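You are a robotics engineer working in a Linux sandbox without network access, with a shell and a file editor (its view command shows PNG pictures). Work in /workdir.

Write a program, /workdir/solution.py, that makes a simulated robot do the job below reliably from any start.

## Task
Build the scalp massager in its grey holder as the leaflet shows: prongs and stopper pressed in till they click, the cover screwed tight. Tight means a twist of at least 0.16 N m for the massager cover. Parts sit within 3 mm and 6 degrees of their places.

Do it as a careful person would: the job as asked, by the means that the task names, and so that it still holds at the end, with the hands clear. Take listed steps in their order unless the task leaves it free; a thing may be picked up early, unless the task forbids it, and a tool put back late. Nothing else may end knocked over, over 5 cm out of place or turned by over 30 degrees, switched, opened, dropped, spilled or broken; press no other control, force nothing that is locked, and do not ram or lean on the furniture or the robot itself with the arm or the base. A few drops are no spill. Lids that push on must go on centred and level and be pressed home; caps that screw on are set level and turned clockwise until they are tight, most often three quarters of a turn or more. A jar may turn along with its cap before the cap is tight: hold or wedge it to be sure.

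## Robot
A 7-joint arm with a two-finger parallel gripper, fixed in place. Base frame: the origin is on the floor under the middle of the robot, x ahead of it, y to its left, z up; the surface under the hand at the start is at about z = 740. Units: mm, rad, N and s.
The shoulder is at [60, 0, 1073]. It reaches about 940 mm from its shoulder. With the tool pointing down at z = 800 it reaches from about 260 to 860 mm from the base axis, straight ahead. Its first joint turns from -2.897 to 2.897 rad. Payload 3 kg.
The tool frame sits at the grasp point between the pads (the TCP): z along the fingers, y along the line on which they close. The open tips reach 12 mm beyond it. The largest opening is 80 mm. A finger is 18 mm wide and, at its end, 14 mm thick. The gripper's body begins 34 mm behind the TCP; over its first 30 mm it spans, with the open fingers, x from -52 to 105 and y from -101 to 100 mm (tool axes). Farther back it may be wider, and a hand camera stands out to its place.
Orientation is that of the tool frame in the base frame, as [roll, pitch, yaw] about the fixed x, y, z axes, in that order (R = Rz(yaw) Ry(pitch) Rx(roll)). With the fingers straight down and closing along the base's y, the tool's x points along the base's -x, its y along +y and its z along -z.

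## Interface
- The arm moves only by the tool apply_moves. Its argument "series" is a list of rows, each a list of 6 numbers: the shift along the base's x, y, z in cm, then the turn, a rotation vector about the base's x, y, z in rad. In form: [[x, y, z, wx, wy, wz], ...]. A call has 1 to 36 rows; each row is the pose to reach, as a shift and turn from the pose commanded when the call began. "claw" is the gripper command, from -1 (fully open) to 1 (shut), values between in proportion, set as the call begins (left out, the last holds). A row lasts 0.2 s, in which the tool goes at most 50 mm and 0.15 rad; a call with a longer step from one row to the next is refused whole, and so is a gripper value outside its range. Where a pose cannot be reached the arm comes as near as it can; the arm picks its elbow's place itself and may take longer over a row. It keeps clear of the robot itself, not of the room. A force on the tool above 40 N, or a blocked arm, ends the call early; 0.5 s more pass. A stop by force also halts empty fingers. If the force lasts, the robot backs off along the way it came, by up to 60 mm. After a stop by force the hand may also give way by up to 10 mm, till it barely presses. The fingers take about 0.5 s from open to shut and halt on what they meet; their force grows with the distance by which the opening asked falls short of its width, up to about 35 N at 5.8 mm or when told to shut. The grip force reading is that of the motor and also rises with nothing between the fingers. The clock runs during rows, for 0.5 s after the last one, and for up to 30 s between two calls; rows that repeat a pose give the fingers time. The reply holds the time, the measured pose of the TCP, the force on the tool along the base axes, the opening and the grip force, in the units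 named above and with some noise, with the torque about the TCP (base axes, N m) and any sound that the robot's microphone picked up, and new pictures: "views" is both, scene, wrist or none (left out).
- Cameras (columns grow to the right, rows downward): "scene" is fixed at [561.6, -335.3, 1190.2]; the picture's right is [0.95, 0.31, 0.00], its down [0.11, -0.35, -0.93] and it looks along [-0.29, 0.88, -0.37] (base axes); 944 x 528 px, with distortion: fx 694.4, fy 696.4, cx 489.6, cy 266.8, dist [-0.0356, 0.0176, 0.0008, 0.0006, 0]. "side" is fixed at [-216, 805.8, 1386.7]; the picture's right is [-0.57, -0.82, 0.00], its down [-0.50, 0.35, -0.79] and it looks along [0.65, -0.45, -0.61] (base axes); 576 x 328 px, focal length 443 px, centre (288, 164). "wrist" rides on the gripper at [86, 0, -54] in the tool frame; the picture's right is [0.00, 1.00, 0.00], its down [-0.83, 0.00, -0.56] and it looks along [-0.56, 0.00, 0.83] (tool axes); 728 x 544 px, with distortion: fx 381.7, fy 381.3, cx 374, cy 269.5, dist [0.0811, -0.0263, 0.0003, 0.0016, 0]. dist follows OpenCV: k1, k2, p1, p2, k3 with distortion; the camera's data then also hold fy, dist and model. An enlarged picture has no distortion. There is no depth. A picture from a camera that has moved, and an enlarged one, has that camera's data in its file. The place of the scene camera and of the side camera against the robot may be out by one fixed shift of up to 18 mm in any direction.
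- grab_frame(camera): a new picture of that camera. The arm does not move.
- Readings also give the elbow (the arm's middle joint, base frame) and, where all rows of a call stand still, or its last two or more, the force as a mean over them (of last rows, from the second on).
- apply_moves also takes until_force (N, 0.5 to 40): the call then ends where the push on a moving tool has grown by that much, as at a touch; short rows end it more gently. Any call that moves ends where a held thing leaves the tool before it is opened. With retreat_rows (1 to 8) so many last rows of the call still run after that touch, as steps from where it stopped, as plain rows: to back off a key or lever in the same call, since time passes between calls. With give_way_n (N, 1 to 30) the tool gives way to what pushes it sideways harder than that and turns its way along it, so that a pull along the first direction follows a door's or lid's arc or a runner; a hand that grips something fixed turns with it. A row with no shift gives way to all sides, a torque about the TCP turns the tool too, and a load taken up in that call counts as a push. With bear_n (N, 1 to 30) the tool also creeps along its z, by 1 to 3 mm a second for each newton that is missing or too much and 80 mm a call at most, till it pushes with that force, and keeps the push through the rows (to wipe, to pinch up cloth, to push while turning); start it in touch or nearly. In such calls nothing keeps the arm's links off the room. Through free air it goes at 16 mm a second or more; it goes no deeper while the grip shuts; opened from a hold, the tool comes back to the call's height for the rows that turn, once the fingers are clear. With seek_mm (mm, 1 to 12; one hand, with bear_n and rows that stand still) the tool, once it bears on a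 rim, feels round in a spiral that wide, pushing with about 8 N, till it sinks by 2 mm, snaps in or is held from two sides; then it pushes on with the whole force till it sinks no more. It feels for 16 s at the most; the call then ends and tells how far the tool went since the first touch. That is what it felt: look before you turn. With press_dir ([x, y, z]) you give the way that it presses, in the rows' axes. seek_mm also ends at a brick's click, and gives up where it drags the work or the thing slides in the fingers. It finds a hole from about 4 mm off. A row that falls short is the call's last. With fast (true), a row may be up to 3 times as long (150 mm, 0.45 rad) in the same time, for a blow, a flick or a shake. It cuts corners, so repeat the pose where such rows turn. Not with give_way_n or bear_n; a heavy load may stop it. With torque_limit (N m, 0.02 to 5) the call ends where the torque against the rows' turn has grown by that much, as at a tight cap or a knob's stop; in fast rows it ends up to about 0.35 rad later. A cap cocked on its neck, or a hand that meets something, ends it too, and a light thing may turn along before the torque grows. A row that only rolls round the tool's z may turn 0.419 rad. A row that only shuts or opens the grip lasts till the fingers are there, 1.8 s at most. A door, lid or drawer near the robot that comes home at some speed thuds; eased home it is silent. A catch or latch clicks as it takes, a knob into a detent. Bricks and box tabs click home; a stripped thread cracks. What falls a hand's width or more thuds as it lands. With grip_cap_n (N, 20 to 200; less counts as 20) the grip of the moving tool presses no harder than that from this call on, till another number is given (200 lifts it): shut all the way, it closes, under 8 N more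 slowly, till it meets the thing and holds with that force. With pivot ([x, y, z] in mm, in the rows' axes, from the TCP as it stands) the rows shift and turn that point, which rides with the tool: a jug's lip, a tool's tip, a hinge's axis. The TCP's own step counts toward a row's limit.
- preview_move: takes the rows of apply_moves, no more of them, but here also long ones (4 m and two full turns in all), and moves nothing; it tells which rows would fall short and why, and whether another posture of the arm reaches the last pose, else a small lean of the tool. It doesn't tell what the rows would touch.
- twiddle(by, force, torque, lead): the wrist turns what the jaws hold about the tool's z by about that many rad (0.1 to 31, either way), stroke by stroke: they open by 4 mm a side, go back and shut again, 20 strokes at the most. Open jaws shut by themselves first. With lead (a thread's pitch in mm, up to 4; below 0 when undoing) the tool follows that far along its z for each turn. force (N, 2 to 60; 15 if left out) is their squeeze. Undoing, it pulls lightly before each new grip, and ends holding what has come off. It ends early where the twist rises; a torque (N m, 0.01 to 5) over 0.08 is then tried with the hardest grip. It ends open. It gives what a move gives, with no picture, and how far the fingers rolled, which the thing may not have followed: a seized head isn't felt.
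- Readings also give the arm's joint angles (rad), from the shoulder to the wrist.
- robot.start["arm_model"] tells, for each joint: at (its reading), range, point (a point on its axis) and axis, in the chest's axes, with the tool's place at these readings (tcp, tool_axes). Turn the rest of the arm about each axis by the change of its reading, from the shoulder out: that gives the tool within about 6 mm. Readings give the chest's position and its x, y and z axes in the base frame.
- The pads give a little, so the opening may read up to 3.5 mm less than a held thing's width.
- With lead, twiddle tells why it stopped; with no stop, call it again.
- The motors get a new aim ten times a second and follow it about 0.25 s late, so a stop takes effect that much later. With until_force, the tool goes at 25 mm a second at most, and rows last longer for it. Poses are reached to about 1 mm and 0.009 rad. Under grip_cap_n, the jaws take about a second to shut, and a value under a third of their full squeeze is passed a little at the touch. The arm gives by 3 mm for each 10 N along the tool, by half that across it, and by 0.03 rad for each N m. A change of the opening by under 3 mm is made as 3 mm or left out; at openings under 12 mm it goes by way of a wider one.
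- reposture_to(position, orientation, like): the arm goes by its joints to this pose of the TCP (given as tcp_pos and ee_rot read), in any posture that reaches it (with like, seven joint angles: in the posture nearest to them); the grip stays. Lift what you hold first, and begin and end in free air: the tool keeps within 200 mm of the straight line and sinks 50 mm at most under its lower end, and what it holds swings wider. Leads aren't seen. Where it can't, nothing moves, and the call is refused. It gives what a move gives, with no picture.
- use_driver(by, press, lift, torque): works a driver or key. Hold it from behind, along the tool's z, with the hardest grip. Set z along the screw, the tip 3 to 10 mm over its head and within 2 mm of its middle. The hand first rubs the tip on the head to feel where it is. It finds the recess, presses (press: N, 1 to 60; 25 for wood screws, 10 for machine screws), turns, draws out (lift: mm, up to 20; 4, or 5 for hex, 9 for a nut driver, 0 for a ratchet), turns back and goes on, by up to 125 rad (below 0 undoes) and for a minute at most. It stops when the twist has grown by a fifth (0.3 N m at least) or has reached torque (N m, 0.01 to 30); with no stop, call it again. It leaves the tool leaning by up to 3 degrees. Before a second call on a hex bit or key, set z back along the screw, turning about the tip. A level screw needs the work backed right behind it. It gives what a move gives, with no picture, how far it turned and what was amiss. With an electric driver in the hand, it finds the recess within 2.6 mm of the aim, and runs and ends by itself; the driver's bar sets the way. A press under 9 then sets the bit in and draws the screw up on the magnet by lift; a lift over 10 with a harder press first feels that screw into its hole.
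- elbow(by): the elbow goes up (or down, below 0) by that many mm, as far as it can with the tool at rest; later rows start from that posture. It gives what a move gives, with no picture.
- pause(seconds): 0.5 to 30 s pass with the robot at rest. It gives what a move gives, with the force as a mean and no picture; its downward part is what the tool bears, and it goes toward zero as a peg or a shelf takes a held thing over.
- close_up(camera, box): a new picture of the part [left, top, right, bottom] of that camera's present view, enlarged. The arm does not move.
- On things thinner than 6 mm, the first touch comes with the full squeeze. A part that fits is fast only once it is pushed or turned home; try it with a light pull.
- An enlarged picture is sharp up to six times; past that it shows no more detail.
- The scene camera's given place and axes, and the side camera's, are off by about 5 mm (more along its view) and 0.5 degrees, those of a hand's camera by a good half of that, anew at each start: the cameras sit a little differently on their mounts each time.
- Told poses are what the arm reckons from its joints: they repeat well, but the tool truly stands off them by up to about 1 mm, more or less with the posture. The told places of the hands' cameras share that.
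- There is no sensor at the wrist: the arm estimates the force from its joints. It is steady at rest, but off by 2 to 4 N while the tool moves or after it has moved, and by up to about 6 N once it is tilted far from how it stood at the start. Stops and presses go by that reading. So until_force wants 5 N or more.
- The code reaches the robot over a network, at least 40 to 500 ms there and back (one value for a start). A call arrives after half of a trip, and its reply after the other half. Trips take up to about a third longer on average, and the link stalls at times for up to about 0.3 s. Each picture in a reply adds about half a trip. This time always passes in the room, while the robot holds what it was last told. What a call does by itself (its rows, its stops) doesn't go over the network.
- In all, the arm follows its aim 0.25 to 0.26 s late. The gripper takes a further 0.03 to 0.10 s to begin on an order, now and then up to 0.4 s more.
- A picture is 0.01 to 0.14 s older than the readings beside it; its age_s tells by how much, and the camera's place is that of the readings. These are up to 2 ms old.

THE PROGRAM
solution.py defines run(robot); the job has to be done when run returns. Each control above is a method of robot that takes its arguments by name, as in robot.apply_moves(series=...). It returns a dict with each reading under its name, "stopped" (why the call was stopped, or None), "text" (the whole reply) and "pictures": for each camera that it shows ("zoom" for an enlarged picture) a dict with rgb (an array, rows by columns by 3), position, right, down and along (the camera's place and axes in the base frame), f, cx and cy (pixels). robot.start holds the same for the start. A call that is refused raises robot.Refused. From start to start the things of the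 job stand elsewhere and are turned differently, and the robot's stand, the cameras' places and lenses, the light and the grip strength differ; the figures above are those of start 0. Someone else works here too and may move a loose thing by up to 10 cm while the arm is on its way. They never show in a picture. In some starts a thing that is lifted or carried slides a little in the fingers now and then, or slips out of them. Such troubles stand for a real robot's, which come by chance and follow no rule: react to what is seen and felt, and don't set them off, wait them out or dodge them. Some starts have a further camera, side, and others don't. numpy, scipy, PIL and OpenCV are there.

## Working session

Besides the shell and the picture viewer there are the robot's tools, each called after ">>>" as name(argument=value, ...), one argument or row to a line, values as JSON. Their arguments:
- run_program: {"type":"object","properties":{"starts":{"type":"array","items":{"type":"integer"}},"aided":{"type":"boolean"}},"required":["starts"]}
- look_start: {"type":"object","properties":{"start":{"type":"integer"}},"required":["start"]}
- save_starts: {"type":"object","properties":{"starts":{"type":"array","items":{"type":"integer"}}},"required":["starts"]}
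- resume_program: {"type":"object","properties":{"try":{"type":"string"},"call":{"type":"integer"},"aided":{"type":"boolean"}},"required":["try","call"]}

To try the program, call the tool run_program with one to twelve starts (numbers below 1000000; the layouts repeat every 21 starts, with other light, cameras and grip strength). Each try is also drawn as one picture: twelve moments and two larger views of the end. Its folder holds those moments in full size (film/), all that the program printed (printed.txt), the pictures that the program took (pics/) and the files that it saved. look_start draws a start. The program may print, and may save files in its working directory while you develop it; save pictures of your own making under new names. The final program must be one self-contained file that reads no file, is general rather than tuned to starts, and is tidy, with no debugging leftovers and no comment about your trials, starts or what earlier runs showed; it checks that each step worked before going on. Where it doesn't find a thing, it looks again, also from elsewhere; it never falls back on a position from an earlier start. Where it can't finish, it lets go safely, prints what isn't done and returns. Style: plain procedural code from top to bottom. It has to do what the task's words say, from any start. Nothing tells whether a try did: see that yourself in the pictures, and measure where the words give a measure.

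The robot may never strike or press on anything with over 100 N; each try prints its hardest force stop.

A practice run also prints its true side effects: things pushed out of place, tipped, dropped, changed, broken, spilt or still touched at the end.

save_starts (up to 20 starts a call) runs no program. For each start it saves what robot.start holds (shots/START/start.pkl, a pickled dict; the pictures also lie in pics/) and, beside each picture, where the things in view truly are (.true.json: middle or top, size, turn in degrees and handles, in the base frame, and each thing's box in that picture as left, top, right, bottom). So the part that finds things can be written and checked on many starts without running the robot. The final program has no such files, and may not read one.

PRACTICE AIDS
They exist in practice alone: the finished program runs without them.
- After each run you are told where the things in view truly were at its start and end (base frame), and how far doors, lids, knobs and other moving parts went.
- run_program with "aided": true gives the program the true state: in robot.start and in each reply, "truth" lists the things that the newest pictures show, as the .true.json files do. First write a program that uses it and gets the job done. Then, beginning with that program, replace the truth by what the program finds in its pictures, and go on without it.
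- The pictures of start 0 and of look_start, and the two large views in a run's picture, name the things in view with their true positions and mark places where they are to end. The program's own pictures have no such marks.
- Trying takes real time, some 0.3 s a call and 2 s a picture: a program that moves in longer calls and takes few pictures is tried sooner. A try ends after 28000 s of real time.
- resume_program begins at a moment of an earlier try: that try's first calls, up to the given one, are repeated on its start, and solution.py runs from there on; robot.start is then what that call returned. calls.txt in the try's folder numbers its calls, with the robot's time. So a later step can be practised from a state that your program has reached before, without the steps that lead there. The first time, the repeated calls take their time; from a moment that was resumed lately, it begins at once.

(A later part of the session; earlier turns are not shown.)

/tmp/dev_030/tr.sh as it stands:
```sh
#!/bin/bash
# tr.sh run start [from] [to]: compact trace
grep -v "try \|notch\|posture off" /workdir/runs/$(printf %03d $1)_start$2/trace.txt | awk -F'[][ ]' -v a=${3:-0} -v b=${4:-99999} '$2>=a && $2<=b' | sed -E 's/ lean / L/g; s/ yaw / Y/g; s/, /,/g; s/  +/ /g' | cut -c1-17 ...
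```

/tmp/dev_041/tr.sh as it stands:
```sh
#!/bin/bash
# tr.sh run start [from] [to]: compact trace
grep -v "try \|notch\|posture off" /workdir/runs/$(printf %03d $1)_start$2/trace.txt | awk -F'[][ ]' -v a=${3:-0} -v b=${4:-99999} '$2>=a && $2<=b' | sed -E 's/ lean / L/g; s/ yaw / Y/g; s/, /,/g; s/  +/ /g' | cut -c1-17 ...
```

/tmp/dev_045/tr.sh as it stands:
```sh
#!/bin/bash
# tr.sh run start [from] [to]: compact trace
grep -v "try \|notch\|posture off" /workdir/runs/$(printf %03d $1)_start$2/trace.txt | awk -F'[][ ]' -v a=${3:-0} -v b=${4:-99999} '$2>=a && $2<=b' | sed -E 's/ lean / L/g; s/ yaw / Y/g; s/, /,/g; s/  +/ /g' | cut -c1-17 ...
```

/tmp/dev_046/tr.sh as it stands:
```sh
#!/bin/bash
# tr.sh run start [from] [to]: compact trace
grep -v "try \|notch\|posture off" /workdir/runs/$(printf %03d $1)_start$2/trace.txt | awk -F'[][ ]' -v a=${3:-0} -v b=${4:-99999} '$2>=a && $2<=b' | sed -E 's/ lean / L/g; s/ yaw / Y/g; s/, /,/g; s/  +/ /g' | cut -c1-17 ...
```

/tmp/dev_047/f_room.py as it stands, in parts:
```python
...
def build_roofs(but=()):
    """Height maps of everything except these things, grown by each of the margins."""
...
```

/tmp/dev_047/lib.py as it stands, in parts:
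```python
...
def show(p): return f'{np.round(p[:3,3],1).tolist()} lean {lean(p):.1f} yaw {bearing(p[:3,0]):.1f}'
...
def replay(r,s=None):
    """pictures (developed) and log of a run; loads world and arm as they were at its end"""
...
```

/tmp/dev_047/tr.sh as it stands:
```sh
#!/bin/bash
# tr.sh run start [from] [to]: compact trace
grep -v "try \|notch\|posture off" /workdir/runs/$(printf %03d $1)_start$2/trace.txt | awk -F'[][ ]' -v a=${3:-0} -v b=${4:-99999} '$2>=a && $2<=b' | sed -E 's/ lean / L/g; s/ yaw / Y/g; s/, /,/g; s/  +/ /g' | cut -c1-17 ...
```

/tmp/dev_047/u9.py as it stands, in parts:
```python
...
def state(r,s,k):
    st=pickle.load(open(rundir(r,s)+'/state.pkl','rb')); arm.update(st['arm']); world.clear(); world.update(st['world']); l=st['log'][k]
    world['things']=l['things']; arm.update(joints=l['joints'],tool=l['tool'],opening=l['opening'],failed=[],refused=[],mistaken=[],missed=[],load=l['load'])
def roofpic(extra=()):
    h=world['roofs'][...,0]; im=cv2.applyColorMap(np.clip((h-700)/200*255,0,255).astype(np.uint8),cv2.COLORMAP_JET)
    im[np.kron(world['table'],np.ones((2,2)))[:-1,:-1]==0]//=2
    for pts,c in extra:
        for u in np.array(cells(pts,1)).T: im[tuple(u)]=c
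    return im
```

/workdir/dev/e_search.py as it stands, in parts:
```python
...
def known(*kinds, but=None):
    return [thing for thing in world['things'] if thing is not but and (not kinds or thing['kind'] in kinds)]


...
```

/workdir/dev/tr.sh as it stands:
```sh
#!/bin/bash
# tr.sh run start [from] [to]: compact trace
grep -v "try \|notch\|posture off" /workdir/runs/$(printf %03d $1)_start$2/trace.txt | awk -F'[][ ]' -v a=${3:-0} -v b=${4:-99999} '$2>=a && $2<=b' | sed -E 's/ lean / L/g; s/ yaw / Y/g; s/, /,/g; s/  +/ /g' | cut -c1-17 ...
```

>>> run_program(
  starts=[33,54,75,50,59,82,64,51],
)

```text
start 33: the program ran to its end; ended at 1299 s after 574 calls; force stops 0; side effects: none; picture: runs/047_start33/film.png
truly, at the start (base frame, mm): prong plate middle [361.0, 376.0, 747.0], turned 106.0 degrees; oil tank middle [373.0, 511.0, 776.0], turned -87.0 degrees; roller prong middle [463.0, 610.0, 746.0], turned 47.0 degrees; roller prong middle [563.0, 635.0, 746.0], turned 32.0 degrees; roller prong middle [316.0, 630.0, 746.0], turned 103.0 degrees; roller prong middle [785.0, 435.0, 746.0], turned -9.0 degrees; roller prong middle [624.0, 582.0, 746.0], turned 84.0 degrees; massager cover middle [739.0, 529.0, 774.0], turned -147.0 degrees; filler stopper middle [700.0, 393.0, 783.0], turned -165.0 degrees; address label middle [175.0, 463.0, 815.0], turned 0.0 degrees; label feeder middle [175.0, 506.0, 777.0], turned 0.0 degrees; balm tin middle [155.0, 355.0, 750.0], turned 0.0 degrees; prong block middle [618.0, 371.0, 760.0], turned 15.0 degrees; pink mailer right inner wall middle [63.0, 439.0, 741.0], turned to 0.0 degrees (shut 90.0, open 0.0); massager leaflet middle [469.0, 781.0, 873.0], turned -3.0 degrees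; pink mailer right wall top middle [31.0, 439.0, 741.0], turned to 0.0 degrees (shut 90.0, open 0.0)
truly, at the end (base frame, mm): prong plate middle [581.0, 510.0, 791.0], turned 179.0 degrees; oil tank middle [581.0, 511.0, 825.0], turned -57.0 degrees; roller prong middle [564.0, 495.0, 781.0], turned -139.0 degrees; roller prong middle [598.0, 526.0, 781.0], turned 22.0 degrees; roller prong middle [597.0, 494.0, 781.0], turned 100.0 degrees; roller prong middle [581.0, 510.0, 781.0], turned -76.0 degrees; roller prong middle [565.0, 527.0, 781.0], turned -78.0 degrees; massager cover middle [581.0, 510.0, 823.0], turned 142.0 degrees; filler stopper middle [581.0, 511.0, 864.0], turned -148.0 degrees; prong block middle [618.0, 371.0, 760.0], turned 15.0 degrees; massager leaflet middle [469.0, 781.0, 873.0], turned -3.0 degrees; address label middle [175.0, 463.0, 815.0], turned 0.0 degrees
truly, parts that move: pink mailer right inner wall turns from 90 (shut) to 0 (open) degrees: 0 at the start, 0 to 0 on the way, 0 at the end; pink mailer right wall top turns from 90 (shut) to 0 (open) degrees: 0 at the start, 0 to 0 on the way, 0 at the end; pink mailer right outer wall turns from 90 (shut) to 0 (open) degrees: -0 at the start, -0 to -0 on the way, -0 at the end; pink mailer right back ear turns from 90 (shut) to 0 (open) degrees: 0 at the start, 0 to 0 on the way, 0 at the end; pink mailer right front ear turns from 90 (shut) to 0 (open) degrees: -0 at the start, -0 to -0 on the way, -0 at the end
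place prong: the prong has slipped out of the fingers
The massager is built.
cpu 129 78 pics 575 calls 6 clicks

start 54: the program ran to its end; ended at 867 s after 415 calls; force stops 0; side effects: none; picture: runs/047_start54/film.png
truly, at the start (base frame, mm): prong plate middle [361.0, 376.0, 747.0], turned 106.0 degrees; oil tank middle [373.0, 510.0, 776.0], turned -87.0 degrees; roller prong middle [463.0, 610.0, 746.0], turned 47.0 degrees; roller prong middle [563.0, 635.0, 746.0], turned 32.0 degrees; roller prong middle [317.0, 630.0, 746.0], turned 103.0 degrees; roller prong middle [786.0, 435.0, 746.0], turned -9.0 degrees; roller prong middle [624.0, 581.0, 746.0], turned 84.0 degrees; massager cover middle [739.0, 529.0, 774.0], turned -147.0 degrees; filler stopper middle [700.0, 393.0, 783.0], turned -165.0 degrees; address label middle [175.0, 463.0, 815.0], turned 0.0 degrees; label feeder middle [175.0, 506.0, 777.0], turned 0.0 degrees; balm tin middle [155.0, 355.0, 750.0], turned 0.0 degrees; pink mailer right inner wall middle [63.0, 438.0, 741.0], turned to 0.0 degrees (shut 90.0, open 0.0); pink mailer right wall top middle [31.0, 438.0, 741.0], turned to 0.0 degrees (shut 90.0, open 0.0); pink mailer right outer wall middle [-2.0, 439.0, 741.0], turned to -0.0 degrees (shut 90.0, open 0.0); pink mailer right front ear middle [-9.0, 351.0, 741.0], turned to -0.0 degrees (shut 90.0, open 0.0)
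truly, at the end (base frame, mm): prong plate middle [581.0, 509.0, 791.0], turned -179.0 degrees; oil tank middle [373.0, 510.0, 776.0], turned -87.0 degrees; roller prong middle [565.0, 493.0, 781.0], turned -137.0 degrees; roller prong middle [597.0, 526.0, 781.0], turned -102.0 degrees; roller prong middle [598.0, 493.0, 781.0], turned 138.0 degrees; roller prong middle [581.0, 509.0, 781.0], turned -73.0 degrees; roller prong middle [613.0, 601.0, 746.0], turned 103.0 degrees; massager cover middle [739.0, 529.0, 774.0], turned -147.0 degrees; filler stopper middle [700.0, 393.0, 783.0], turned -165.0 degrees; prong block middle [618.0, 371.0, 760.0], turned 15.0 degrees; massager leaflet middle [469.0, 781.0, 873.0], turned -3.0 degrees
truly, parts that move: pink mailer right inner wall turns from 90 (shut) to 0 (open) degrees: 0 at the start, 0 to 0 on the way, 0 at the end; pink mailer right wall top turns from 90 (shut) to 0 (open) degrees: 0 at the start, 0 to 0 on the way, 0 at the end; pink mailer right outer wall turns from 90 (shut) to 0 (open) degrees: -0 at the start, -0 to -0 on the way, -0 at the end; pink mailer right front ear turns from 90 (shut) to 0 (open) degrees: -0 at the start, -0 to -0 on the way, -0 at the end; pink mailer right back ear turns from 90 (shut) to 0 (open) degrees: 0 at the start, 0 to 0 on the way, 0 at the end; pink mailer right lid wing turns from 90 (shut) to 0 (open) degrees: 0 at the start, 0 to 0 on the way, 0 at the end
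place prong: the prong cannot be taken where it lies
place prong: the prong cannot be taken where it lies
place prong: the prong cannot be taken where it lies
place prong: the prong cannot be taken where it lies
place prong: the prong cannot be taken where it lies
place prong: the prong cannot be taken where it lies
Not done: not all prongs are in; the tank is not on; the cover is not screwed tight; the stopper is not in; 4 of the 6 clicks were heard.
cpu 270 72 pics 416 calls 4 clicks

start 75: the program ran to its end; ended at 912 s after 436 calls; force stops 0; side effects: none; picture: runs/047_start75/film.png
truly, at the start (base frame, mm): prong plate middle [361.0, 376.0, 747.0], turned 106.0 degrees; oil tank middle [373.0, 511.0, 776.0], turned -87.0 degrees; roller prong middle [463.0, 610.0, 746.0], turned 47.0 degrees; roller prong middle [563.0, 635.0, 746.0], turned 32.0 degrees; roller prong middle [316.0, 630.0, 746.0], turned 103.0 degrees; roller prong middle [785.0, 435.0, 746.0], turned -9.0 degrees; roller prong middle [624.0, 582.0, 746.0], turned 84.0 degrees; massager cover middle [739.0, 529.0, 774.0], turned -147.0 degrees; filler stopper middle [700.0, 393.0, 783.0], turned -165.0 degrees
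truly, at the end (base frame, mm): prong plate middle [580.0, 510.0, 791.0], turned 179.0 degrees; oil tank middle [373.0, 511.0, 776.0], turned -87.0 degrees; roller prong middle [563.0, 494.0, 781.0], turned -152.0 degrees; roller prong middle [596.0, 526.0, 781.0], turned -105.0 degrees; roller prong middle [596.0, 493.0, 781.0], turned 126.0 degrees; roller prong middle [580.0, 510.0, 781.0], turned -74.0 degrees; roller prong middle [624.0, 582.0, 746.0], turned 93.0 degrees; massager cover middle [739.0, 529.0, 774.0], turned -147.0 degrees; filler stopper middle [700.0, 393.0, 783.0], turned -165.0 degrees; prong block middle [618.0, 371.0, 760.0], turned 15.0 degrees; massager leaflet middle [469.0, 781.0, 873.0], turned -3.0 degrees
truly, parts that move: pink mailer right inner wall turns from 90 (shut) to 0 (open) degrees: 0 at the start, 0 to 0 on the way, 0 at the end; pink mailer right wall top turns from 90 (shut) to 0 (open) degrees: 0 at the start, 0 to 0 on the way, 0 at the end; pink mailer right outer wall turns from 90 (shut) to 0 (open) degrees: -0 at the start, -0 to -0 on the way, -0 at the end; pink mailer right back ear turns from 90 (shut) to 0 (open) degrees: 0 at the start, 0 to 0 on the way, 0 at the end; pink mailer right front ear turns from 90 (shut) to 0 (open) degrees: -0 at the start, -0 to -0 on the way, -0 at the end
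clear holder: the way to the prong is not as planned
clear holder: the way to the prong is not as planned
place prong: the prong cannot be taken where it lies
place prong: the prong cannot be taken where it lies
place prong: the prong cannot be taken where it lies
place prong: the prong cannot be taken where it lies
place prong: the prong cannot be taken where it lies
place prong: the prong cannot be taken where it lies
Not done: not all prongs are in; the tank is not on; the cover is not screwed tight; the stopper is not in; 4 of the 6 clicks were heard.
cpu 305 76 pics 437 calls 4 clicks

start 50: the program ran to its end; ended at 954 s after 504 calls; force stops 0; side effects: none; picture: runs/047_start50/film.png
truly, at the start (base frame, mm): prong plate middle [133.0, 537.0, 747.0], turned 4.0 degrees; oil tank middle [265.0, 594.0, 776.0], turned -103.0 degrees; roller prong middle [461.0, 606.0, 746.0], turned 90.0 degrees; roller prong middle [119.0, 385.0, 746.0], turned -49.0 degrees; roller prong middle [301.0, 330.0, 746.0], turned -6.0 degrees; roller prong middle [371.0, 614.0, 746.0], turned 122.0 degrees; roller prong middle [366.0, 590.0, 746.0], turned 62.0 degrees; massager cover middle [534.0, 455.0, 774.0], turned -71.0 degrees; filler stopper middle [547.0, 356.0, 783.0], turned -176.0 degrees; address label middle [-25.0, 463.0, 815.0], turned 0.0 degrees; label feeder middle [-25.0, 506.0, 777.0], turned 0.0 degrees; balm tin middle [-45.0, 355.0, 750.0], turned 0.0 degrees; pink mailer right inner wall middle [-137.0, 439.0, 741.0], turned to 0.0 degrees (shut 90.0, open 0.0); pink mailer right wall top middle [-169.0, 439.0, 741.0], turned to 0.0 degrees (shut 90.0, open 0.0); pink mailer right outer wall middle [-202.0, 439.0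, 741.0], turned to -0.0 degrees (shut 90.0, open 0.0); pink mailer right front ear middle [-209.0, 351.0, 741.0], turned to -0.0 degrees (shut 90.0, open 0.0)
truly, at the end (base frame, mm): prong plate middle [381.0, 510.0, 791.0], turned -2.0 degrees; oil tank middle [381.0, 509.0, 825.0], turned -121.0 degrees; roller prong middle [365.0, 527.0, 781.0], turned -31.0 degrees; roller prong middle [381.0, 510.0, 781.0], turned -36.0 degrees; roller prong middle [398.0, 526.0, 781.0], turned -148.0 degrees; roller prong middle [364.0, 494.0, 781.0], turned -64.0 degrees; roller prong middle [397.0, 493.0, 781.0], turned -138.0 degrees; massager cover middle [381.0, 510.0, 823.0], turned -71.0 degrees; filler stopper middle [381.0, 509.0, 864.0], turned -178.0 degrees; prong block middle [462.0, 350.0, 760.0], turned 4.0 degrees; massager leaflet middle [350.0, 787.0, 873.0], turned 9.0 degrees; address label middle [-25.0, 463.0, 815.0], turned 0.0 degrees
truly, parts that move: pink mailer right inner wall turns from 90 (shut) to 0 (open) degrees: 0 at the start, 0 to 0 on the way, 0 at the end; pink mailer right wall top turns from 90 (shut) to 0 (open) degrees: 0 at the start, 0 to 0 on the way, 0 at the end; pink mailer right outer wall turns from 90 (shut) to 0 (open) degrees: -0 at the start, -0 to -0 on the way, -0 at the end; pink mailer right front ear turns from 90 (shut) to 0 (open) degrees: -0 at the start, -0 to -0 on the way, -0 at the end; pink mailer right back ear turns from 90 (shut) to 0 (open) degrees: 0 at the start, 0 to 0 on the way, 0 at the end; pink mailer right lid wing turns from 90 (shut) to 0 (open) degrees: 0 at the start, 0 to 0 on the way, 0 at the end
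The massager is built.
cpu 138 76 pics 505 calls 6 clicks

start 59: the program ran to its end; ended at 1391 s after 573 calls; force stops 0; side effects: none; picture: runs/047_start59/film.png
truly, at the start (base frame, mm): prong plate middle [375.0, 437.0, 747.0], turned -126.0 degrees; oil tank middle [436.0, 604.0, 776.0], turned 61.0 degrees; roller prong middle [443.0, 401.0, 746.0], turned -128.0 degrees; roller prong middle [558.0, 294.0, 746.0], turned 3.0 degrees; roller prong middle [702.0, 426.0, 746.0], turned -11.0 degrees; roller prong middle [565.0, 613.0, 746.0], turned 43.0 degrees; roller prong middle [466.0, 243.0, 746.0], turned -82.0 degrees; massager cover middle [649.0, 328.0, 774.0], turned -110.0 degrees; filler stopper middle [554.0, 244.0, 783.0], turned 135.0 degrees; prong block middle [494.0, 303.0, 760.0], turned -45.0 degrees; address label middle [239.0, 699.0, 815.0], turned -45.0 degrees; balm tin middle [148.0, 636.0, 750.0], turned -45.0 degrees; label feeder middle [269.0, 729.0, 777.0], turned -45.0 degrees
truly, at the end (base frame, mm): prong plate middle [558.0, 446.0, 791.0], turned -47.0 degrees; oil tank middle [558.0, 447.0, 825.0], turned 43.0 degrees; roller prong middle [557.0, 423.0, 781.0], turned 128.0 degrees; roller prong middle [559.0, 469.0, 781.0], turned -103.0 degrees; roller prong middle [535.0, 447.0, 781.0], turned -37.0 degrees; roller prong middle [581.0, 446.0, 781.0], turned -130.0 degrees; roller prong middle [558.0, 446.0, 781.0], turned -111.0 degrees; massager cover middle [558.0, 446.0, 823.0], turned -95.0 degrees; filler stopper middle [558.0, 447.0, 864.0], turned 150.0 degrees; prong block middle [494.0, 303.0, 760.0], turned -45.0 degrees; massager leaflet middle [748.0, 655.0,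 873.0], turned -38.0 degrees; address label middle [239.0, 699.0, 815.0], turned -45.0 degrees
truly, parts that move: pink mailer right inner wall turns from 90 (shut) to 0 (open) degrees: 0 at the start, 0 to 0 on the way, 0 at the end; pink mailer right wall top turns from 90 (shut) to 0 (open) degrees: 0 at the start, 0 to 0 on the way, 0 at the end; pink mailer right front ear turns from 90 (shut) to 0 (open) degrees: -0 at the start, -0 to -0 on the way, -0 at the end
The massager is built.
cpu 129 84 pics 574 calls 6 clicks

start 82: the program ran to its end; ended at 1102 s after 487 calls; force stops 0; side effects: none; picture: runs/047_start82/film.png
truly, at the start (base frame, mm): prong plate middle [190.0, 713.0, 747.0], turned -55.0 degrees; oil tank middle [407.0, 749.0, 776.0], turned -121.0 degrees; roller prong middle [715.0, 564.0, 745.0], turned -101.0 degrees; roller prong middle [455.0, 365.0, 746.0], turned -88.0 degrees; roller prong middle [357.0, 658.0, 746.0], turned -60.0 degrees; roller prong middle [497.0, 494.0, 746.0], turned -60.0 degrees; roller prong middle [383.0, 579.0, 747.0], turned -52.0 degrees; massager cover middle [578.0, 574.0, 774.0], turned 69.0 degrees; filler stopper middle [405.0, 425.0, 783.0], turned 135.0 degrees; prong block middle [344.0, 485.0, 760.0], turned -45.0 degrees
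truly, at the end (base frame, mm): prong plate middle [452.0, 623.0, 791.0], turned -47.0 degrees; oil tank middle [452.0, 623.0, 825.0], turned 178.0 degrees; roller prong middle [453.0, 646.0, 781.0], turned -137.0 degrees; roller prong middle [452.0, 623.0, 781.0], turned -49.0 degrees; roller prong middle [475.0, 622.0, 781.0], turned -153.0 degrees; roller prong middle [451.0, 600.0, 781.0], turned -33.0 degrees; roller prong middle [429.0, 624.0, 781.0], turned -168.0 degrees; massager cover middle [452.0, 623.0, 823.0], turned 48.0 degrees; filler stopper middle [452.0, 623.0, 864.0], turned 134.0 degrees; prong block middle [344.0, 485.0, 760.0], turned -45.0 degrees; massager leaflet middle [653.0, 829.0, 873.0], turned -44.0 degrees; address label middle [133.0, 875.0, 815.0], turned -45.0 degrees
truly, parts that move: pink mailer right inner wall turns from 90 (shut) to 0 (open) degrees: 0 at the start, 0 to 0 on the way, 0 at the end; pink mailer right wall top turns from 90 (shut) to 0 (open) degrees: 0 at the start, 0 to 0 on the way, 0 at the end; pink mailer right outer wall turns from 90 (shut) to 0 (open) degrees: -0 at the start, -0 to -0 on the way, -0 at the end; pink mailer right front ear turns from 90 (shut) to 0 (open) degrees: -0 at the start, -0 to -0 on the way, -0 at the end
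The massager is built.
cpu 104 70 pics 488 calls 6 clicks

start 64: the program ran to its end; ended at 1138 s after 568 calls; force stops 0; side effects: none; picture: runs/047_start64/film.png
truly, at the start (base frame, mm): prong plate middle [786.0, 187.0, 747.0], turned 93.0 degrees; oil tank middle [918.0, 177.0, 776.0], turned 79.0 degrees; roller prong middle [803.0, -23.0, 752.0], turned 9.0 degrees; roller prong middle [849.0, 48.0, 747.0], turned 151.0 degrees; roller prong middle [620.0, -98.0, 746.0], turned -34.0 degrees; roller prong middle [882.0, -126.0, 746.0], turned 167.0 degrees; roller prong middle [724.0, 8.0, 746.0], turned 155.0 degrees; massager cover middle [757.0, -164.0, 774.0], turned -168.0 degrees; filler stopper middle [665.0, -175.0, 783.0], turned 90.0 degrees; balm tin middle [655.0, 395.0, 750.0], turned -90.0 degrees; address label middle [763.0, 375.0, 815.0], turned -90.0 degrees
truly, at the end (base frame, mm): prong plate middle [810.0, -29.0, 791.0], turned 88.0 degrees; oil tank middle [811.0, -29.0, 825.0], turned 70.0 degrees; roller prong middle [794.0, -12.0, 781.0], turned 167.0 degrees; roller prong middle [826.0, -45.0, 781.0], turned 22.0 degrees; roller prong middle [827.0, -13.0, 781.0], turned -128.0 degrees; roller prong middle [793.0, -45.0, 781.0], turned 93.0 degrees; massager cover middle [810.0, -29.0, 823.0], turned -106.0 degrees; filler stopper middle [811.0, -29.0, 864.0], turned 60.0 degrees; prong block middle [665.0, -90.0, 760.0], turned -90.0 degrees; massager leaflet middle [1092.0, 54.0, 873.0], turned -94.0 degrees; address label middle [763.0, 375.0, 815.0], turned -90.0 degrees
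truly, parts that move: pink mailer right inner wall turns from 90 (shut) to 0 (open) degrees: 0 at the start, 0 to 0 on the way, 0 at the end; pink mailer right wall top turns from 90 (shut) to 0 (open) degrees: 0 at the start, 0 to 0 on the way, 0 at the end; pink mailer right front ear turns from 90 (shut) to 0 (open) degrees: -0 at the start, -0 to -0 on the way, -0 at the end; pink mailer right outer wall turns from 90 (shut) to 0 (open) degrees: -0 at the start, -0 to -0 on the way, -0 at the end; pink mailer right back ear turns from 90 (shut) to 0 (open) degrees: 0 at the start, 0 to 0 on the way, 0 at the end
place prong: the arm was stopped on its way: the held thing left the tool
place tank: the tank stands too high
The massager is built.
cpu 139 81 pics 569 calls 6 clicks

start 51: the program ran to its end; ended at 1025 s after 509 calls; force stops 0; side effects: none; picture: runs/047_start51/film.png
truly, at the start (base frame, mm): prong plate middle [647.0, 215.0, 747.0], turned 145.0 degrees; oil tank middle [782.0, 215.0, 776.0], turned -75.0 degrees; roller prong middle [774.0, -65.0, 746.0], turned -114.0 degrees; roller prong middle [673.0, -50.0, 746.0], turned -129.0 degrees; roller prong middle [721.0, 105.0, 746.0], turned -103.0 degrees; roller prong middle [843.0, 113.0, 746.0], turned -95.0 degrees; roller prong middle [679.0, -144.0, 746.0], turned -81.0 degrees; massager cover middle [816.0, -139.0, 774.0], turned 81.0 degrees; filler stopper middle [588.0, -125.0, 783.0], turned 84.0 degrees; prong block middle [598.0, -41.0, 760.0], turned -96.0 degrees
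truly, at the end (base frame, mm): prong plate middle [759.0, 20.0, 791.0], turned 89.0 degrees; oil tank middle [759.0, 20.0, 825.0], turned -75.0 degrees; roller prong middle [776.0, 36.0, 781.0], turned 103.0 degrees; roller prong middle [775.0, 4.0, 781.0], turned 118.0 degrees; roller prong middle [743.0, 36.0, 781.0], turned -94.0 degrees; roller prong middle [743.0, 4.0, 781.0], turned -108.0 degrees; roller prong middle [759.0, 20.0, 781.0], turned -85.0 degrees; massager cover middle [759.0, 20.0, 823.0], turned 143.0 degrees; filler stopper middle [759.0, 20.0, 864.0], turned 70.0 degrees; prong block middle [598.0, -41.0, 760.0], turned -96.0 degrees; massager leaflet middle [1013.0, 122.0, 873.0], turned -88.0 degrees; address label middle [713.0, 425.0, 815.0], turned -90.0 degrees
truly, parts that move: pink mailer right inner wall turns from 90 (shut) to 0 (open) degrees: 0 at the start, 0 to 0 on the way, 0 at the end; pink mailer right wall top turns from 90 (shut) to 0 (open) degrees: 0 at the start, 0 to 0 on the way, 0 at the end; pink mailer right front ear turns from 90 (shut) to 0 (open) degrees: -0 at the start, -0 to -0 on the way, -0 at the end
The massager is built.
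cpu 116 72 pics 510 calls 6 clicks
```

```bash
cd /workdir && for s in 33 54 75; do echo == $s; dev/tr.sh 47 $s | grep -v "refit\|pressed\|SOUND\|lowered\|in hand\|held\|grip\|turned\|reached" | head -48; done
```

```text
== 33
[8 p2] mount [-1.08,2.18,-1.79,-0.14,-0.22,-0.12] [0.0,-0.0,-0.0]
[25 p9] mount [-1.43,2.51,-1.78,-0.1,-0.19,-0.05] [-0.1,-0.1,0.0,0.1,0.1,-0.0]
[27 p10] shove [617.3,579.0,747.0] L83.1 Y-161.0 False 1 21.0 [-30. 26. 0.] => [593.8,589.1,747.0] L83.1 Y151.2
[32 p11] hover prong [617.3,579.0,747.0] L83.1 Y-161.0 -> [617.1,578.9,747.0] L83.1 Y-161.4 0.93
[44 p12] shove [618.2,580.5,747.0] L83.1 Y-165.0 False 1 21.5 [-38. 25. 0.] => [592.5,589.0,747.0] L83.1 Y156.1
[47 p13] hover prong [618.2,580.5,747.0] L83.1 Y-165.0 -> [616.6,580.1,747.0] L83.1 Y-165.1 0.96
[62 p16] fetch plate [360.9,377.0,740.4] L0.0 Y105.5 (0,0) 5 28
[66 p17] hover plate [360.9,377.0,740.4] L0.0 Y105.5 -> [360.9,376.3,739.6] L0.0 Y105.4 0.97
[90 p21] fetch prong [781.9,427.9,747.0] L83.1 Y-124.3 (-1,24) 4 25
[94 p22] hover prong [781.9,427.9,747.0] L83.1 Y-124.3 -> [781.5,429.2,747.0] L83.1 Y-124.8 1.0
[125 p26] move aside prong [466.7,603.2,747.0] L83.1 Y-68.3 (-1,0) 5 29 2.7
[129 p27] hover prong [466.7,603.2,747.0] L83.1 Y-68.3 -> [466.2,602.6,747.0] L83.1 Y-68.6 1.0
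[140 p28] parked [368.1,393.7,746.9] L83.0 Y-90.0 left -0.4
[144 p29] fetch prong [368.2,393.9,746.9] L83.0 Y-90.0 (1,38) 5 25
[149 p30] hover prong [368.2,393.9,746.9] L83.0 Y-90.0 -> [367.9,394.7,747.0] L83.1 Y-90.1 0.96
[189 p34] move aside prong [325.2,629.7,747.0] L83.1 Y-13.5 lengthwise 5 62 5.0
[192 p35] hover prong [325.2,629.7,747.0] L83.1 Y-13.5 -> [324.4,628.8,747.0] L83.1 Y-13.0 0.96
[208 p36] parked [340.1,400.8,746.9] L83.0 Y-60.0 left 0.2
[213 p37] fetch prong [340.7,400.6,746.9] L83.0 Y-60.0 (1,38) 5 25
[217 p38] hover prong [340.7,400.6,746.9] L83.0 Y-60.0 -> [339.7,402.4,747.0] L83.1 Y-60.4 0.94
[226 p39] TROUBLE place_prong the prong has slipped out of the fingers
[234 p41] fetch prong [338.7,409.3,747.0] L83.1 Y-61.1 (1,38) 5 25
[239 p42] hover prong [338.7,409.3,747.0] L83.1 Y-61.1 -> [339.7,409.0,747.0] L83.1 Y-60.7 0.93
[281 p46] shove [556.8,639.4,747.0] L83.1 Y147.0 False 3 11.8 [ 6. 23. 0.] => [555.4,649.4,747.0] L83.1 Y112.9
[285 p47] hover prong [556.8,639.4,747.0] L83.1 Y147.0 -> [556.2,640.2,747.0] L83.1 Y147.3 0.97
[296 p48] move aside prong [567.2,650.8,747.0] L83.1 Y130.4 (-1,-28) 4 29 9.2
[300 p49] hover prong [567.2,650.8,747.0] L83.1 Y130.4 -> [565.4,650.8,747.0] L83.1 Y130.2 1.0
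[313 p50] parked [364.1,394.8,746.9] L83.0 Y-120.0 left -0.0
[317 p51] fetch prong [364.5,394.8,746.9] L83.0 Y-120.0 (1,38) 5 25
[323 p52] hover prong [364.5,394.8,746.9] L83.0 Y-120.0 -> [366.6,395.9,747.0] L83.1 Y-118.2 0.96
[360 p56] move aside prong [593.7,602.7,747.0] L83.1 Y141.8 (1,0) 3 27 7.7
[363 p57] hover prong [593.7,602.7,747.0] L83.1 Y141.8 -> [592.6,602.4,747.0] L83.1 Y141.8 0.96
[379 p58] parked [425.2,361.7,746.9] L83.0 Y-150.0 left -0.5
[383 p59] fetch prong [425.6,362.0,746.9] L83.0 Y-150.0 (1,38) 5 25
[388 p60] hover prong [425.6,362.0,746.9] L83.0 Y-150.0 -> [427.5,362.5,747.0] L83.1 Y-148.3 0.96
[419 p64] fetch tank [373.2,511.5,740.0] L0.0 Y-0.1 0 5 43
[422 p65] hover tank [373.2,511.5,740.0] L0.0 Y-0.1 -> [372.9,510.3,739.8] L0.0 Y-0.0 0.94
[448 p69] fetch cover [739.6,528.3,739.4] L0.0 Y-0.1 30 5 65
[451 p70] hover cover [739.6,528.3,739.4] L0.0 Y-0.1 -> [739.2,529.3,739.9] L0.0 Y-1.1 0.9
[541 p73] cover [('[580.9,510.3,789.1] L0.0 Y178.5',np.float64(0.69)),('[580.9,510.2,789.2] L0.0 Y178.5',np.float64(0.69))]
[543 p74] fetch stopper [700.7,393.1,779.7] L0.0 Y-0.7 0 2 43
[546 p75] hover stopper [700.7,393.1,779.7] L0.0 Y-0.7 -> [700.3,393.1,779.6] L0.0 Y-3.5 0.89
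== 54
[10 p3] mount [-0.89,0.86,-1.26,-0.11,-0.23,-0.13] [-0.0,-0.0,-0.0]
[27 p10] mount [-0.54,0.55,-1.7,-0.18,-0.3,-0.08] [-0.1,-0.0,0.1,0.1,0.0,-0.1]
[29 p11] shove [616.3,578.7,747.0] L83.1 Y-161.2 False 1 21.2 [-30. 26. 0.] => [592.8,588.9,747.0] L83.1 Y151.0
[34 p12] hover prong [616.3,578.7,747.0] L83.1 Y-161.2 -> [616.5,578.9,747.0] L83.1 Y-161.1 0.93
[46 p13] shove [614.2,585.3,747.0] L83.1 Y154.4 False 3 16.8 [-32. -6. 0.] => [600.6,586.6,747.0] L83.1 Y174.9
[50 p14] hover prong [614.2,585.3,747.0] L83.1 Y154.4 -> [614.3,585.9,747.0] L83.1 Y154.8 0.94
[59 p15] shove [595.5,579.7,747.0] L83.1 Y-165.8 False 2 17.9 [21. -4. 0.] => [610.3,577.2,747.0] L83.1 Y-165.8
[63 p16] hover prong [595.5,579.7,747.0] L83.1 Y-165.8 -> [595.2,580.3,747.0] L83.1 Y-165.6 0.94
[75 p17] shove [612.6,580.5,747.0] L83.1 Y-161.2 False 1 21.1 [-19. 17. 0.] => [601.7,583.9,747.0] L83.1 Y167.2
[79 p18] hover prong [612.6,580.5,747.0] L83.1 Y-161.2 -> [612.2,581.2,747.0] L83.1 Y-161.2 0.93
[91 p19] shove [610.2,586.6,747.0] L83.1 Y157.8 False 3 16.9 [-46. -11. 0.] => [581.8,585.4,747.0] L83.1 Y-172.9
[94 p20] hover prong [610.2,586.6,747.0] L83.1 Y157.8 -> [610.1,587.5,747.0] L83.1 Y158.4 0.96
[105 p21] shove [582.9,576.7,747.0] L83.1 Y-154.9 False 1 20.2 [28. 21. 0.] => [605.6,596.9,747.0] L83.1 Y-143.1
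[108 p22] hover prong [582.9,576.7,747.0] L83.1 Y-154.9 -> [582.6,577.1,747.0] L83.1 Y-154.2 0.97
[121 p25] fetch plate [360.5,375.4,739.6] L0.0 Y105.9 (0,0) 5 28
[126 p26] hover plate [360.5,375.4,739.6] L0.0 Y105.9 -> [360.7,376.2,739.5] L0.0 Y105.7 0.97
[150 p30] fetch prong [780.9,428.0,747.0] L83.1 Y-124.2 (-1,24) 3 25
[154 p31] hover prong [780.9,428.0,747.0] L83.1 Y-124.2 -> [780.4,428.6,747.0] L83.1 Y-124.6 1.0
[183 p35] move aside prong [465.9,602.0,747.0] L83.1 Y-67.7 (-1,0) 5 29 2.7
[187 p36] hover prong [465.9,602.0,747.0] L83.1 Y-67.7 -> [465.6,602.5,747.0] L83.1 Y-68.3 1.0
[200 p37] parked [367.3,392.7,746.9] L83.0 Y-90.0 left 0.3
[204 p38] fetch prong [367.6,393.2,746.9] L83.0 Y-90.0 (1,38) 5 25
[209 p39] hover prong [367.6,393.2,746.9] L83.0 Y-90.0 -> [368.0,394.2,747.0] L83.1 Y-90.5 0.96
[243 p43] move aside prong [324.4,628.1,747.0] L83.1 Y-12.7 lengthwise 5 62 5.0
[246 p44] hover prong [324.4,628.1,747.0] L83.1 Y-12.7 -> [324.1,628.8,747.0] L83.1 Y-13.3 1.0
[261 p45] parked [341.3,399.8,746.9] L83.0 Y-60.0 left 0.5
[266 p46] fetch prong [341.6,399.7,746.9] L83.0 Y-60.0 (1,38) 5 25
[270 p47] hover prong [341.6,399.7,746.9] L83.0 Y-60.0 -> [341.5,400.8,747.0] L83.1 Y-60.3 0.94
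[308 p51] shove [555.4,639.3,747.0] L83.1 Y147.4 False 3 11.7 [36. 2. 0.] => [576.9,635.6,747.0] L83.1 Y97.6
[312 p52] hover prong [555.4,639.3,747.0] L83.1 Y147.4 -> [556.2,639.6,747.0] L83.1 Y147.4 0.96
[323 p53] move aside prong [575.2,631.8,747.0] L83.1 Y80.4 (-1,-28) 3 27 6.7
[326 p54] hover prong [575.2,631.8,747.0] L83.1 Y80.4 -> [575.5,631.5,747.0] L83.1 Y81.0 1.0
[340 p55] parked [426.4,360.7,746.9] L83.0 Y-150.0 left 0.1
[344 p56] fetch prong [426.5,360.7,746.9] L83.0 Y-150.0 (1,38) 5 25
[350 p57] hover prong [426.5,360.7,746.9] L83.0 Y-150.0 -> [428.2,362.1,747.0] L83.1 Y-149.5 0.96
[385 p61] TROUBLE place_prong the prong cannot be taken where it lies
[391 p63] TROUBLE place_prong the prong cannot be taken where it lies
[397 p65] TROUBLE place_prong the prong cannot be taken where it lies
[403 p67] TROUBLE place_prong the prong cannot be taken where it lies
[409 p69] TROUBLE place_prong the prong cannot be taken where it lies
[415 p71] TROUBLE place_prong the prong cannot be taken where it lies
== 75
[14 p4] mount [0.79,-0.77,-6.19,0.03,0.0,-0.02] [0.0,-0.0,-0.0]
[32 p11] mount [-0.52,-1.55,-6.16,-0.07,0.17,0.1] [0.0,-0.2,-0.2,-0.0,0.2,0.2]
[34 p12] shove [617.2,578.0,747.0] L83.1 Y-161.3 False 1 21.0 [-30. 26. 0.] => [593.8,588.2,747.0] L83.1 Y150.9
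[39 p13] hover prong [617.2,578.0,747.0] L83.1 Y-161.3 -> [617.0,578.2,747.0] L83.1 Y-161.2 0.92
[51 p14] shove [617.1,583.1,747.0] L83.1 Y156.5 False 3 16.8 [-32. -7. 0.] => [603.4,584.0,747.0] L83.1 Y177.0
[54 p15] hover prong [617.1,583.1,747.0] L83.1 Y156.5 -> [615.5,584.5,747.0] L83.1 Y157.6 1.0
[65 p16] shove [598.6,576.3,747.0] L83.1 Y-164.7 False 1 20.4 [21. -3. 0.] => [613.4,574.1,747.0] L83.1 Y-164.7
[69 p17] hover prong [598.6,576.3,747.0] L83.1 Y-164.7 -> [596.4,577.0,747.0] L83.1 Y-164.6 1.0
[81 p18] shove [615.9,576.9,747.0] L83.1 Y-161.4 False 1 21.2 [-19. 17. 0.] => [605.0,580.3,747.0] L83.1 Y167.0
[85 p19] hover prong [615.9,576.9,747.0] L83.1 Y-161.4 -> [613.4,577.7,747.0] L83.1 Y-161.0 0.92
[85 p19] TROUBLE clear_holder the way to the prong is not as planned
[90 p20] shove [613.4,577.7,747.0] L83.1 Y-161.0 False 1 21.1 [20. -6. 0.] => [625.8,576.8,747.0] L83.1 Y-141.8
[94 p21] hover prong [613.4,577.7,747.0] L83.1 Y-161.0 -> [613.6,577.6,747.0] L83.1 Y-161.1 0.93
[105 p22] shove [615.7,577.1,747.0] L83.1 Y-161.3 False 1 21.2 [-19. 17. 0.] => [604.7,580.5,747.0] L83.1 Y167.1
[109 p23] hover prong [615.7,577.1,747.0] L83.1 Y-161.3 -> [613.4,577.6,747.0] L83.1 Y-160.9 0.92
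[109 p23] TROUBLE clear_holder the way to the prong is not as planned
[114 p24] shove [613.4,577.6,747.0] L83.1 Y-160.9 False 1 21.8 [ 32. -18. 0.] => [629.9,571.0,747.9] L80.8 Y-97.2
[118 p25] hover prong [613.4,577.6,747.0] L83.1 Y-160.9 -> [613.6,577.5,747.0] L83.1 Y-161.2 0.93
[130 p26] shove [616.8,577.1,747.0] L83.1 Y-159.8 False 1 21.4 [ 16. -14. 0.] => [624.5,572.8,747.9] L80.8 Y-128.1
[134 p27] hover prong [616.8,577.1,747.0] L83.1 Y-159.8 -> [614.5,578.0,747.0] L83.1 Y-159.4 0.95
[148 p29] fetch plate [360.6,374.0,740.0] L0.0 Y105.9 (0,0) 5 28
[152 p30] hover plate [360.6,374.0,740.0] L0.0 Y105.9 -> [361.0,376.2,739.8] L0.0 Y105.6 0.97
[174 p34] fetch prong [783.3,427.2,747.0] L83.1 Y-124.5 (-1,24) 3 25
[178 p35] hover prong [783.3,427.2,747.0] L83.1 Y-124.5 -> [781.7,429.2,747.0] L83.1 Y-124.7 1.0
[208 p39] move aside prong [465.3,601.6,747.0] L83.1 Y-68.3 (-1,0) 5 29 2.7
[212 p40] hover prong [465.3,601.6,747.0] L83.1 Y-68.3 -> [466.0,602.3,747.0] L83.1 Y-68.5 1.0
[223 p41] parked [366.1,392.5,746.9] L83.0 Y-90.0 left -0.6
[227 p42] fetch prong [365.6,392.0,746.9] L83.0 Y-90.0 (1,38) 5 25
[232 p43] hover prong [365.6,392.0,746.9] L83.0 Y-90.0 -> [366.0,393.8,747.0] L83.1 Y-89.7 0.93
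[264 p47] move aside prong [323.6,627.8,747.0] L83.1 Y-12.1 lengthwise 5 62 5.0
[267 p48] hover prong [323.6,627.8,747.0] L83.1 Y-12.1 -> [324.2,628.5,747.0] L83.1 Y-12.8 0.99
[282 p49] parked [340.1,399.6,746.9] L83.0 Y-60.0 left -0.4
[287 p50] fetch prong [340.3,400.1,746.9] L83.0 Y-60.0 (1,38) 5 25
[291 p51] hover prong [340.3,400.1,746.9] L83.0 Y-60.0 -> [340.3,401.3,747.0] L83.1 Y-60.3 0.93
[333 p55] shove [556.7,638.7,747.0] L83.1 Y147.2 False 3 10.6 [36. 2. 0.] => [578.2,635.1,747.0] L83.1 Y97.4
[336 p56] hover prong [556.7,638.7,747.0] L83.1 Y147.2 -> [555.8,640.3,747.0] L83.1 Y147.2 1.0
[347 p57] move aside prong [575.0,631.0,747.0] L83.1 Y85.1 (-1,-28) 3 23 5.3
[350 p58] hover prong [575.0,631.0,747.0] L83.1 Y85.1 -> [575.7,631.4,747.0] L83.1 Y85.2 1.0
[365 p59] parked [427.2,360.5,746.9] L83.0 Y-150.0 left -0.0
[369 p60] fetch prong [426.9,360.3,746.9] L83.0 Y-150.0 (1,38) 5 25
[375 p61] hover prong [426.9,360.3,746.9] L83.0 Y-150.0 -> [429.4,360.7,747.0] L83.1 Y-151.1 0.97
[406 p65] TROUBLE place_prong the prong cannot be taken where it lies
[412 p67] TROUBLE place_prong the prong cannot be taken where it lies
[418 p69] TROUBLE place_prong the prong cannot be taken where it lies
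[424 p71] TROUBLE place_prong the prong cannot be taken where it lies
[430 p73] TROUBLE place_prong the prong cannot be taken where it lies
[436 p75] TROUBLE place_prong the prong cannot be taken where it lies
```

```bash
cd /workdir && cat dev/u9.py; cat dev/t11.py; cat dev/lib.py; ls runs/047_start75/pics | head -5
```

```text
import sys; sys.path.insert(0,'/workdir/dev')
exec(open('/workdir/dev/lib.py').read())
def state(r,s,k):
    st=pickle.load(open(rundir(r,s)+'/state.pkl','rb')); arm.update(st['arm']); world.clear(); world.update(st['world']); l=st['log'][k]
    world['things']=l['things']; arm.update(joints=l['joints'],tool=l['tool'],opening=l['opening'],failed=[],refused=[],mistaken=[],missed=[],load=l['load'])
def roofpic(extra=()):
    h=world['roofs'][...,0]; im=cv2.applyColorMap(np.clip((h-700)/200*255,0,255).astype(np.uint8),cv2.COLORMAP_JET)
    im[np.kron(world['table'],np.ones((2,2)))[:-1,:-1]==0]//=2
    for pts,c in extra:
        for u in np.array(cells(pts,1)).T: im[tuple(u)]=c
    return im
# offline flow: loosen all prongs with the model as truth (plus noise)
exec(open('/workdir/dev/u9.py').read())
rng=np.random.default_rng(int(os.environ.get('SEED',0)))
for a in sys.argv[1:]:
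    r,s=map(int,a.split('_start'))
    st=pickle.load(open(rundir(r,s)+'/state.pkl','rb')); k=[i for i,l in enumerate(st['log']) if l['by'][0]=='clear_holder'][0]
    state(r,s,k); out=[]; t0=time.time(); stage=0; n=0
    while loose('prong') and n<22:
        n+=1
        if stage==0 and not prongs_by_holder(30,85) or stage==0 and n>8:
            stage=1; pl=loose('plate')[0]; pl['place']=atop('holder',SEAT); pl['set']=True; out.append('PLATE')
            for p in prongs_by_holder(0,30): forget(p)
        parts=prongs_by_holder(30,85) if stage==0 else loose('prong')
        if stage:
            seat=in_hole(empty_holes()[0])
            c,part,plan=cheapest(parts,lambda e:plan_grasp(e,seat@pose((0,0,23.5))))
            if plan: out.append('in'); part.update(place=seat,set=True); continue
        cost,part,plan=plan_loosening(parts)
        if cost>16:
            aside=cheapest([t for t in loose('tank','cover','plate') if hinders(t,parts,cost)],plan_grasp)
            cost,part,plan=aside if aside[1] else (cost,part,plan)
        if plan is None:
            out.append('STUCK')
            if stage: break
            n=9; continue
        if 'by tip' in plan:
            w=(plan['route'][-1]-plan['route'][-2])[:3,3]; ang=(bearing(w)-bearing(part['place'][:3,0])+360)%360-180
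            out.append(f"push{'T'*plan['by tip']}({ang:.0f},{np.linalg.norm(w):.0f})c{cost:.0f}"); o=plan['outcome']
            part['place']=lie_down(flat(*(o[:3,3]+[*rng.normal(0,2,2),0]),rng.normal(0,6))@pose(axes=o[:3,:3])); arm['failed'].append(plan['route'][-1])
        else:
            build_roofs(); pk=plan_parking(part['kind'],plan['hold'],plan['width'],part['place'][:3,3]); part['place']=pk['place']; out.append(f"{part['kind'][:2]}{plan['family']}c{cost:.0f}".replace(' ',''))
    print(a,s%21,' '.join(out),round(time.time()-t0),flush=True)
import glob,pickle,sys,time,warnings
sys.path.insert(0,'/workdir/dev')
from mont import mont
for f in sorted(glob.glob('/workdir/dev/[a-w]_*.py')): exec(compile(open(f).read(),f,'exec'))
arm['mount']=np.eye(4); DEBUG=False; arm['refused']=[]; arm['failed']=[]; arm['mistaken']=[]; arm['missed']=[]; arm['handled']=set(); dbg=print
def show(p): return f'{np.round(p[:3,3],1).tolist()} lean {lean(p):.1f} yaw {bearing(p[:3,0]):.1f}'
def views(n): return [v for v in pickle.load(open(sorted(glob.glob(f'/workdir/runs/*_start{n}/survey.pkl'))[-1],'rb'))['views'] if v]
def dev_pic(pic,tool,opening):
    arm['tool'],arm['opening']=tool,opening
    pic=dict(pic); pic.setdefault('fy',pic['f']); pic.setdefault('dist',[0.]*5)
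    return develop(pic)
def logpics(r):
    return [dev_pic(l['pic'],pose(l['p'],l['R']),l['opening']) for l in pickle.load(open(glob.glob(f'/workdir/runs/{r:03d}_*')[0]+'/log.pkl','rb'))]
def overlay(picture,items,scale=1,others=(),crop=None,size=None):
    im=np.clip(picture['rgb'][...,::-1],0,255).astype(np.uint8); o=np.zeros(2)
    if crop is not None:
        k,p=items[0]; u=pixels(picture,apply(p,skin(k)[::7])); lo,hi=u.min(0),u.max(0); c=(lo+hi)/2; h=(hi-lo).max()/2*crop
        scale=(size or 480)/(2*h); o=c-h
    s=(size or 480,)*2 if crop is not None else (int(im.shape[1]*scale),int(im.shape[0]*scale))
    im=cv2.warpAffine(im,np.array([[scale,0,-o[0]*scale],[0,scale,-o[1]*scale]]),s,flags=cv2.INTER_CUBIC)
    for k,p in items:
        P,out,off,sz=edges(k,p,picture,[t for t in others if t['place'] is not p],1.5)
        for u,d,z in zip((pixels(picture,P)-o)*scale,off,sz):
            cv2.circle(im,(int(u[0]*16),int(u[1]*16)),16,(0,0,255) if np.isnan(d) else (0,200,0) if abs(d)<.5+z else (255,0,0),-1,cv2.LINE_AA,4)
    return im
import json,os
from PIL import Image
def rundir(r,s=None): return sorted(glob.glob(f'/workdir/runs/{r:03d}_start{"*" if s is None else s}'))[0]
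def replay(r,s=None):
    """pictures (developed) and log of a run; loads world and arm as they were at its end"""
    d=rundir(r,s); st=pickle.load(open(d+'/state.pkl','rb')); arm.update(st['arm']); world.clear(); world.update(st['world'])
    files=sorted(glob.glob(d+'/pics/*_wrist.png'),key=lambda f:int(os.path.basename(f).split('_')[0]))
    files=files[len(files)-len(st['log']):]; P=[]
    for f,l in zip(files,st['log']):
        j=json.load(open(f[:-4]+'.json')); j['rgb']=np.array(Image.open(f).convert('RGB')); p=dev_pic(j,l['tool'],l['opening']); p['file']=f; p['log']=l; P.append(p)
    return P
000_scene.json
000_scene.png
000_side.json
000_side.png
000_wrist.json
```

```bash
cd /workdir && cat > /tmp/a1.py <<'E'
exec(open('/workdir/dev/u9.py').read())
P=replay(47,75)
ims=[]
for k in (12,13,65):
    im=np.clip(P[k]['rgb'][...,::-1],0,255).astype(np.uint8); ims.append(cv2.resize(im,(600,448)))
state(47,75,12); build_roofs()
im=roofpic()[250:750,250:800]; im=cv2.resize(im,(600,448*1),interpolation=cv2.INTER_NEAREST) if 0 else cv2.resize(im[:411],(600,448),interpolation=cv2.INTER_NEAREST)
ims.append(im)
cv2.imwrite('/tmp/a1.png',np.vstack([np.hstack(ims[:2]),np.hstack(ims[2:])]))
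for t in known(): print(t['kind'],show(t['place']))
E
python3 /tmp/a1.py
```

```text
holder [580.4, 509.3, 740.0] lean 0.0 yaw -0.2
leaflet [464.7, 686.5, 740.2] lean 27.0 yaw -2.7
block [601.6, 365.5, 739.7] lean 0.0 yaw 14.6
cover [740.5, 527.9, 739.5] lean 0.0 yaw -2.1
tank [372.3, 508.7, 739.4] lean 0.0 yaw -0.9
plate [360.6, 374.0, 740.0] lean 0.0 yaw 105.9
stopper [701.2, 391.2, 779.4] lean 0.0 yaw 0.5
prong [465.3, 601.6, 747.0] lean 83.1 yaw -68.3
prong [323.6, 627.8, 747.0] lean 83.1 yaw -12.1
prong [617.2, 578.0, 747.0] lean 83.1 yaw -161.3
prong [556.7, 638.7, 747.0] lean 83.1 yaw 147.2
prong [783.3, 427.2, 747.0] lean 83.1 yaw -124.5
```

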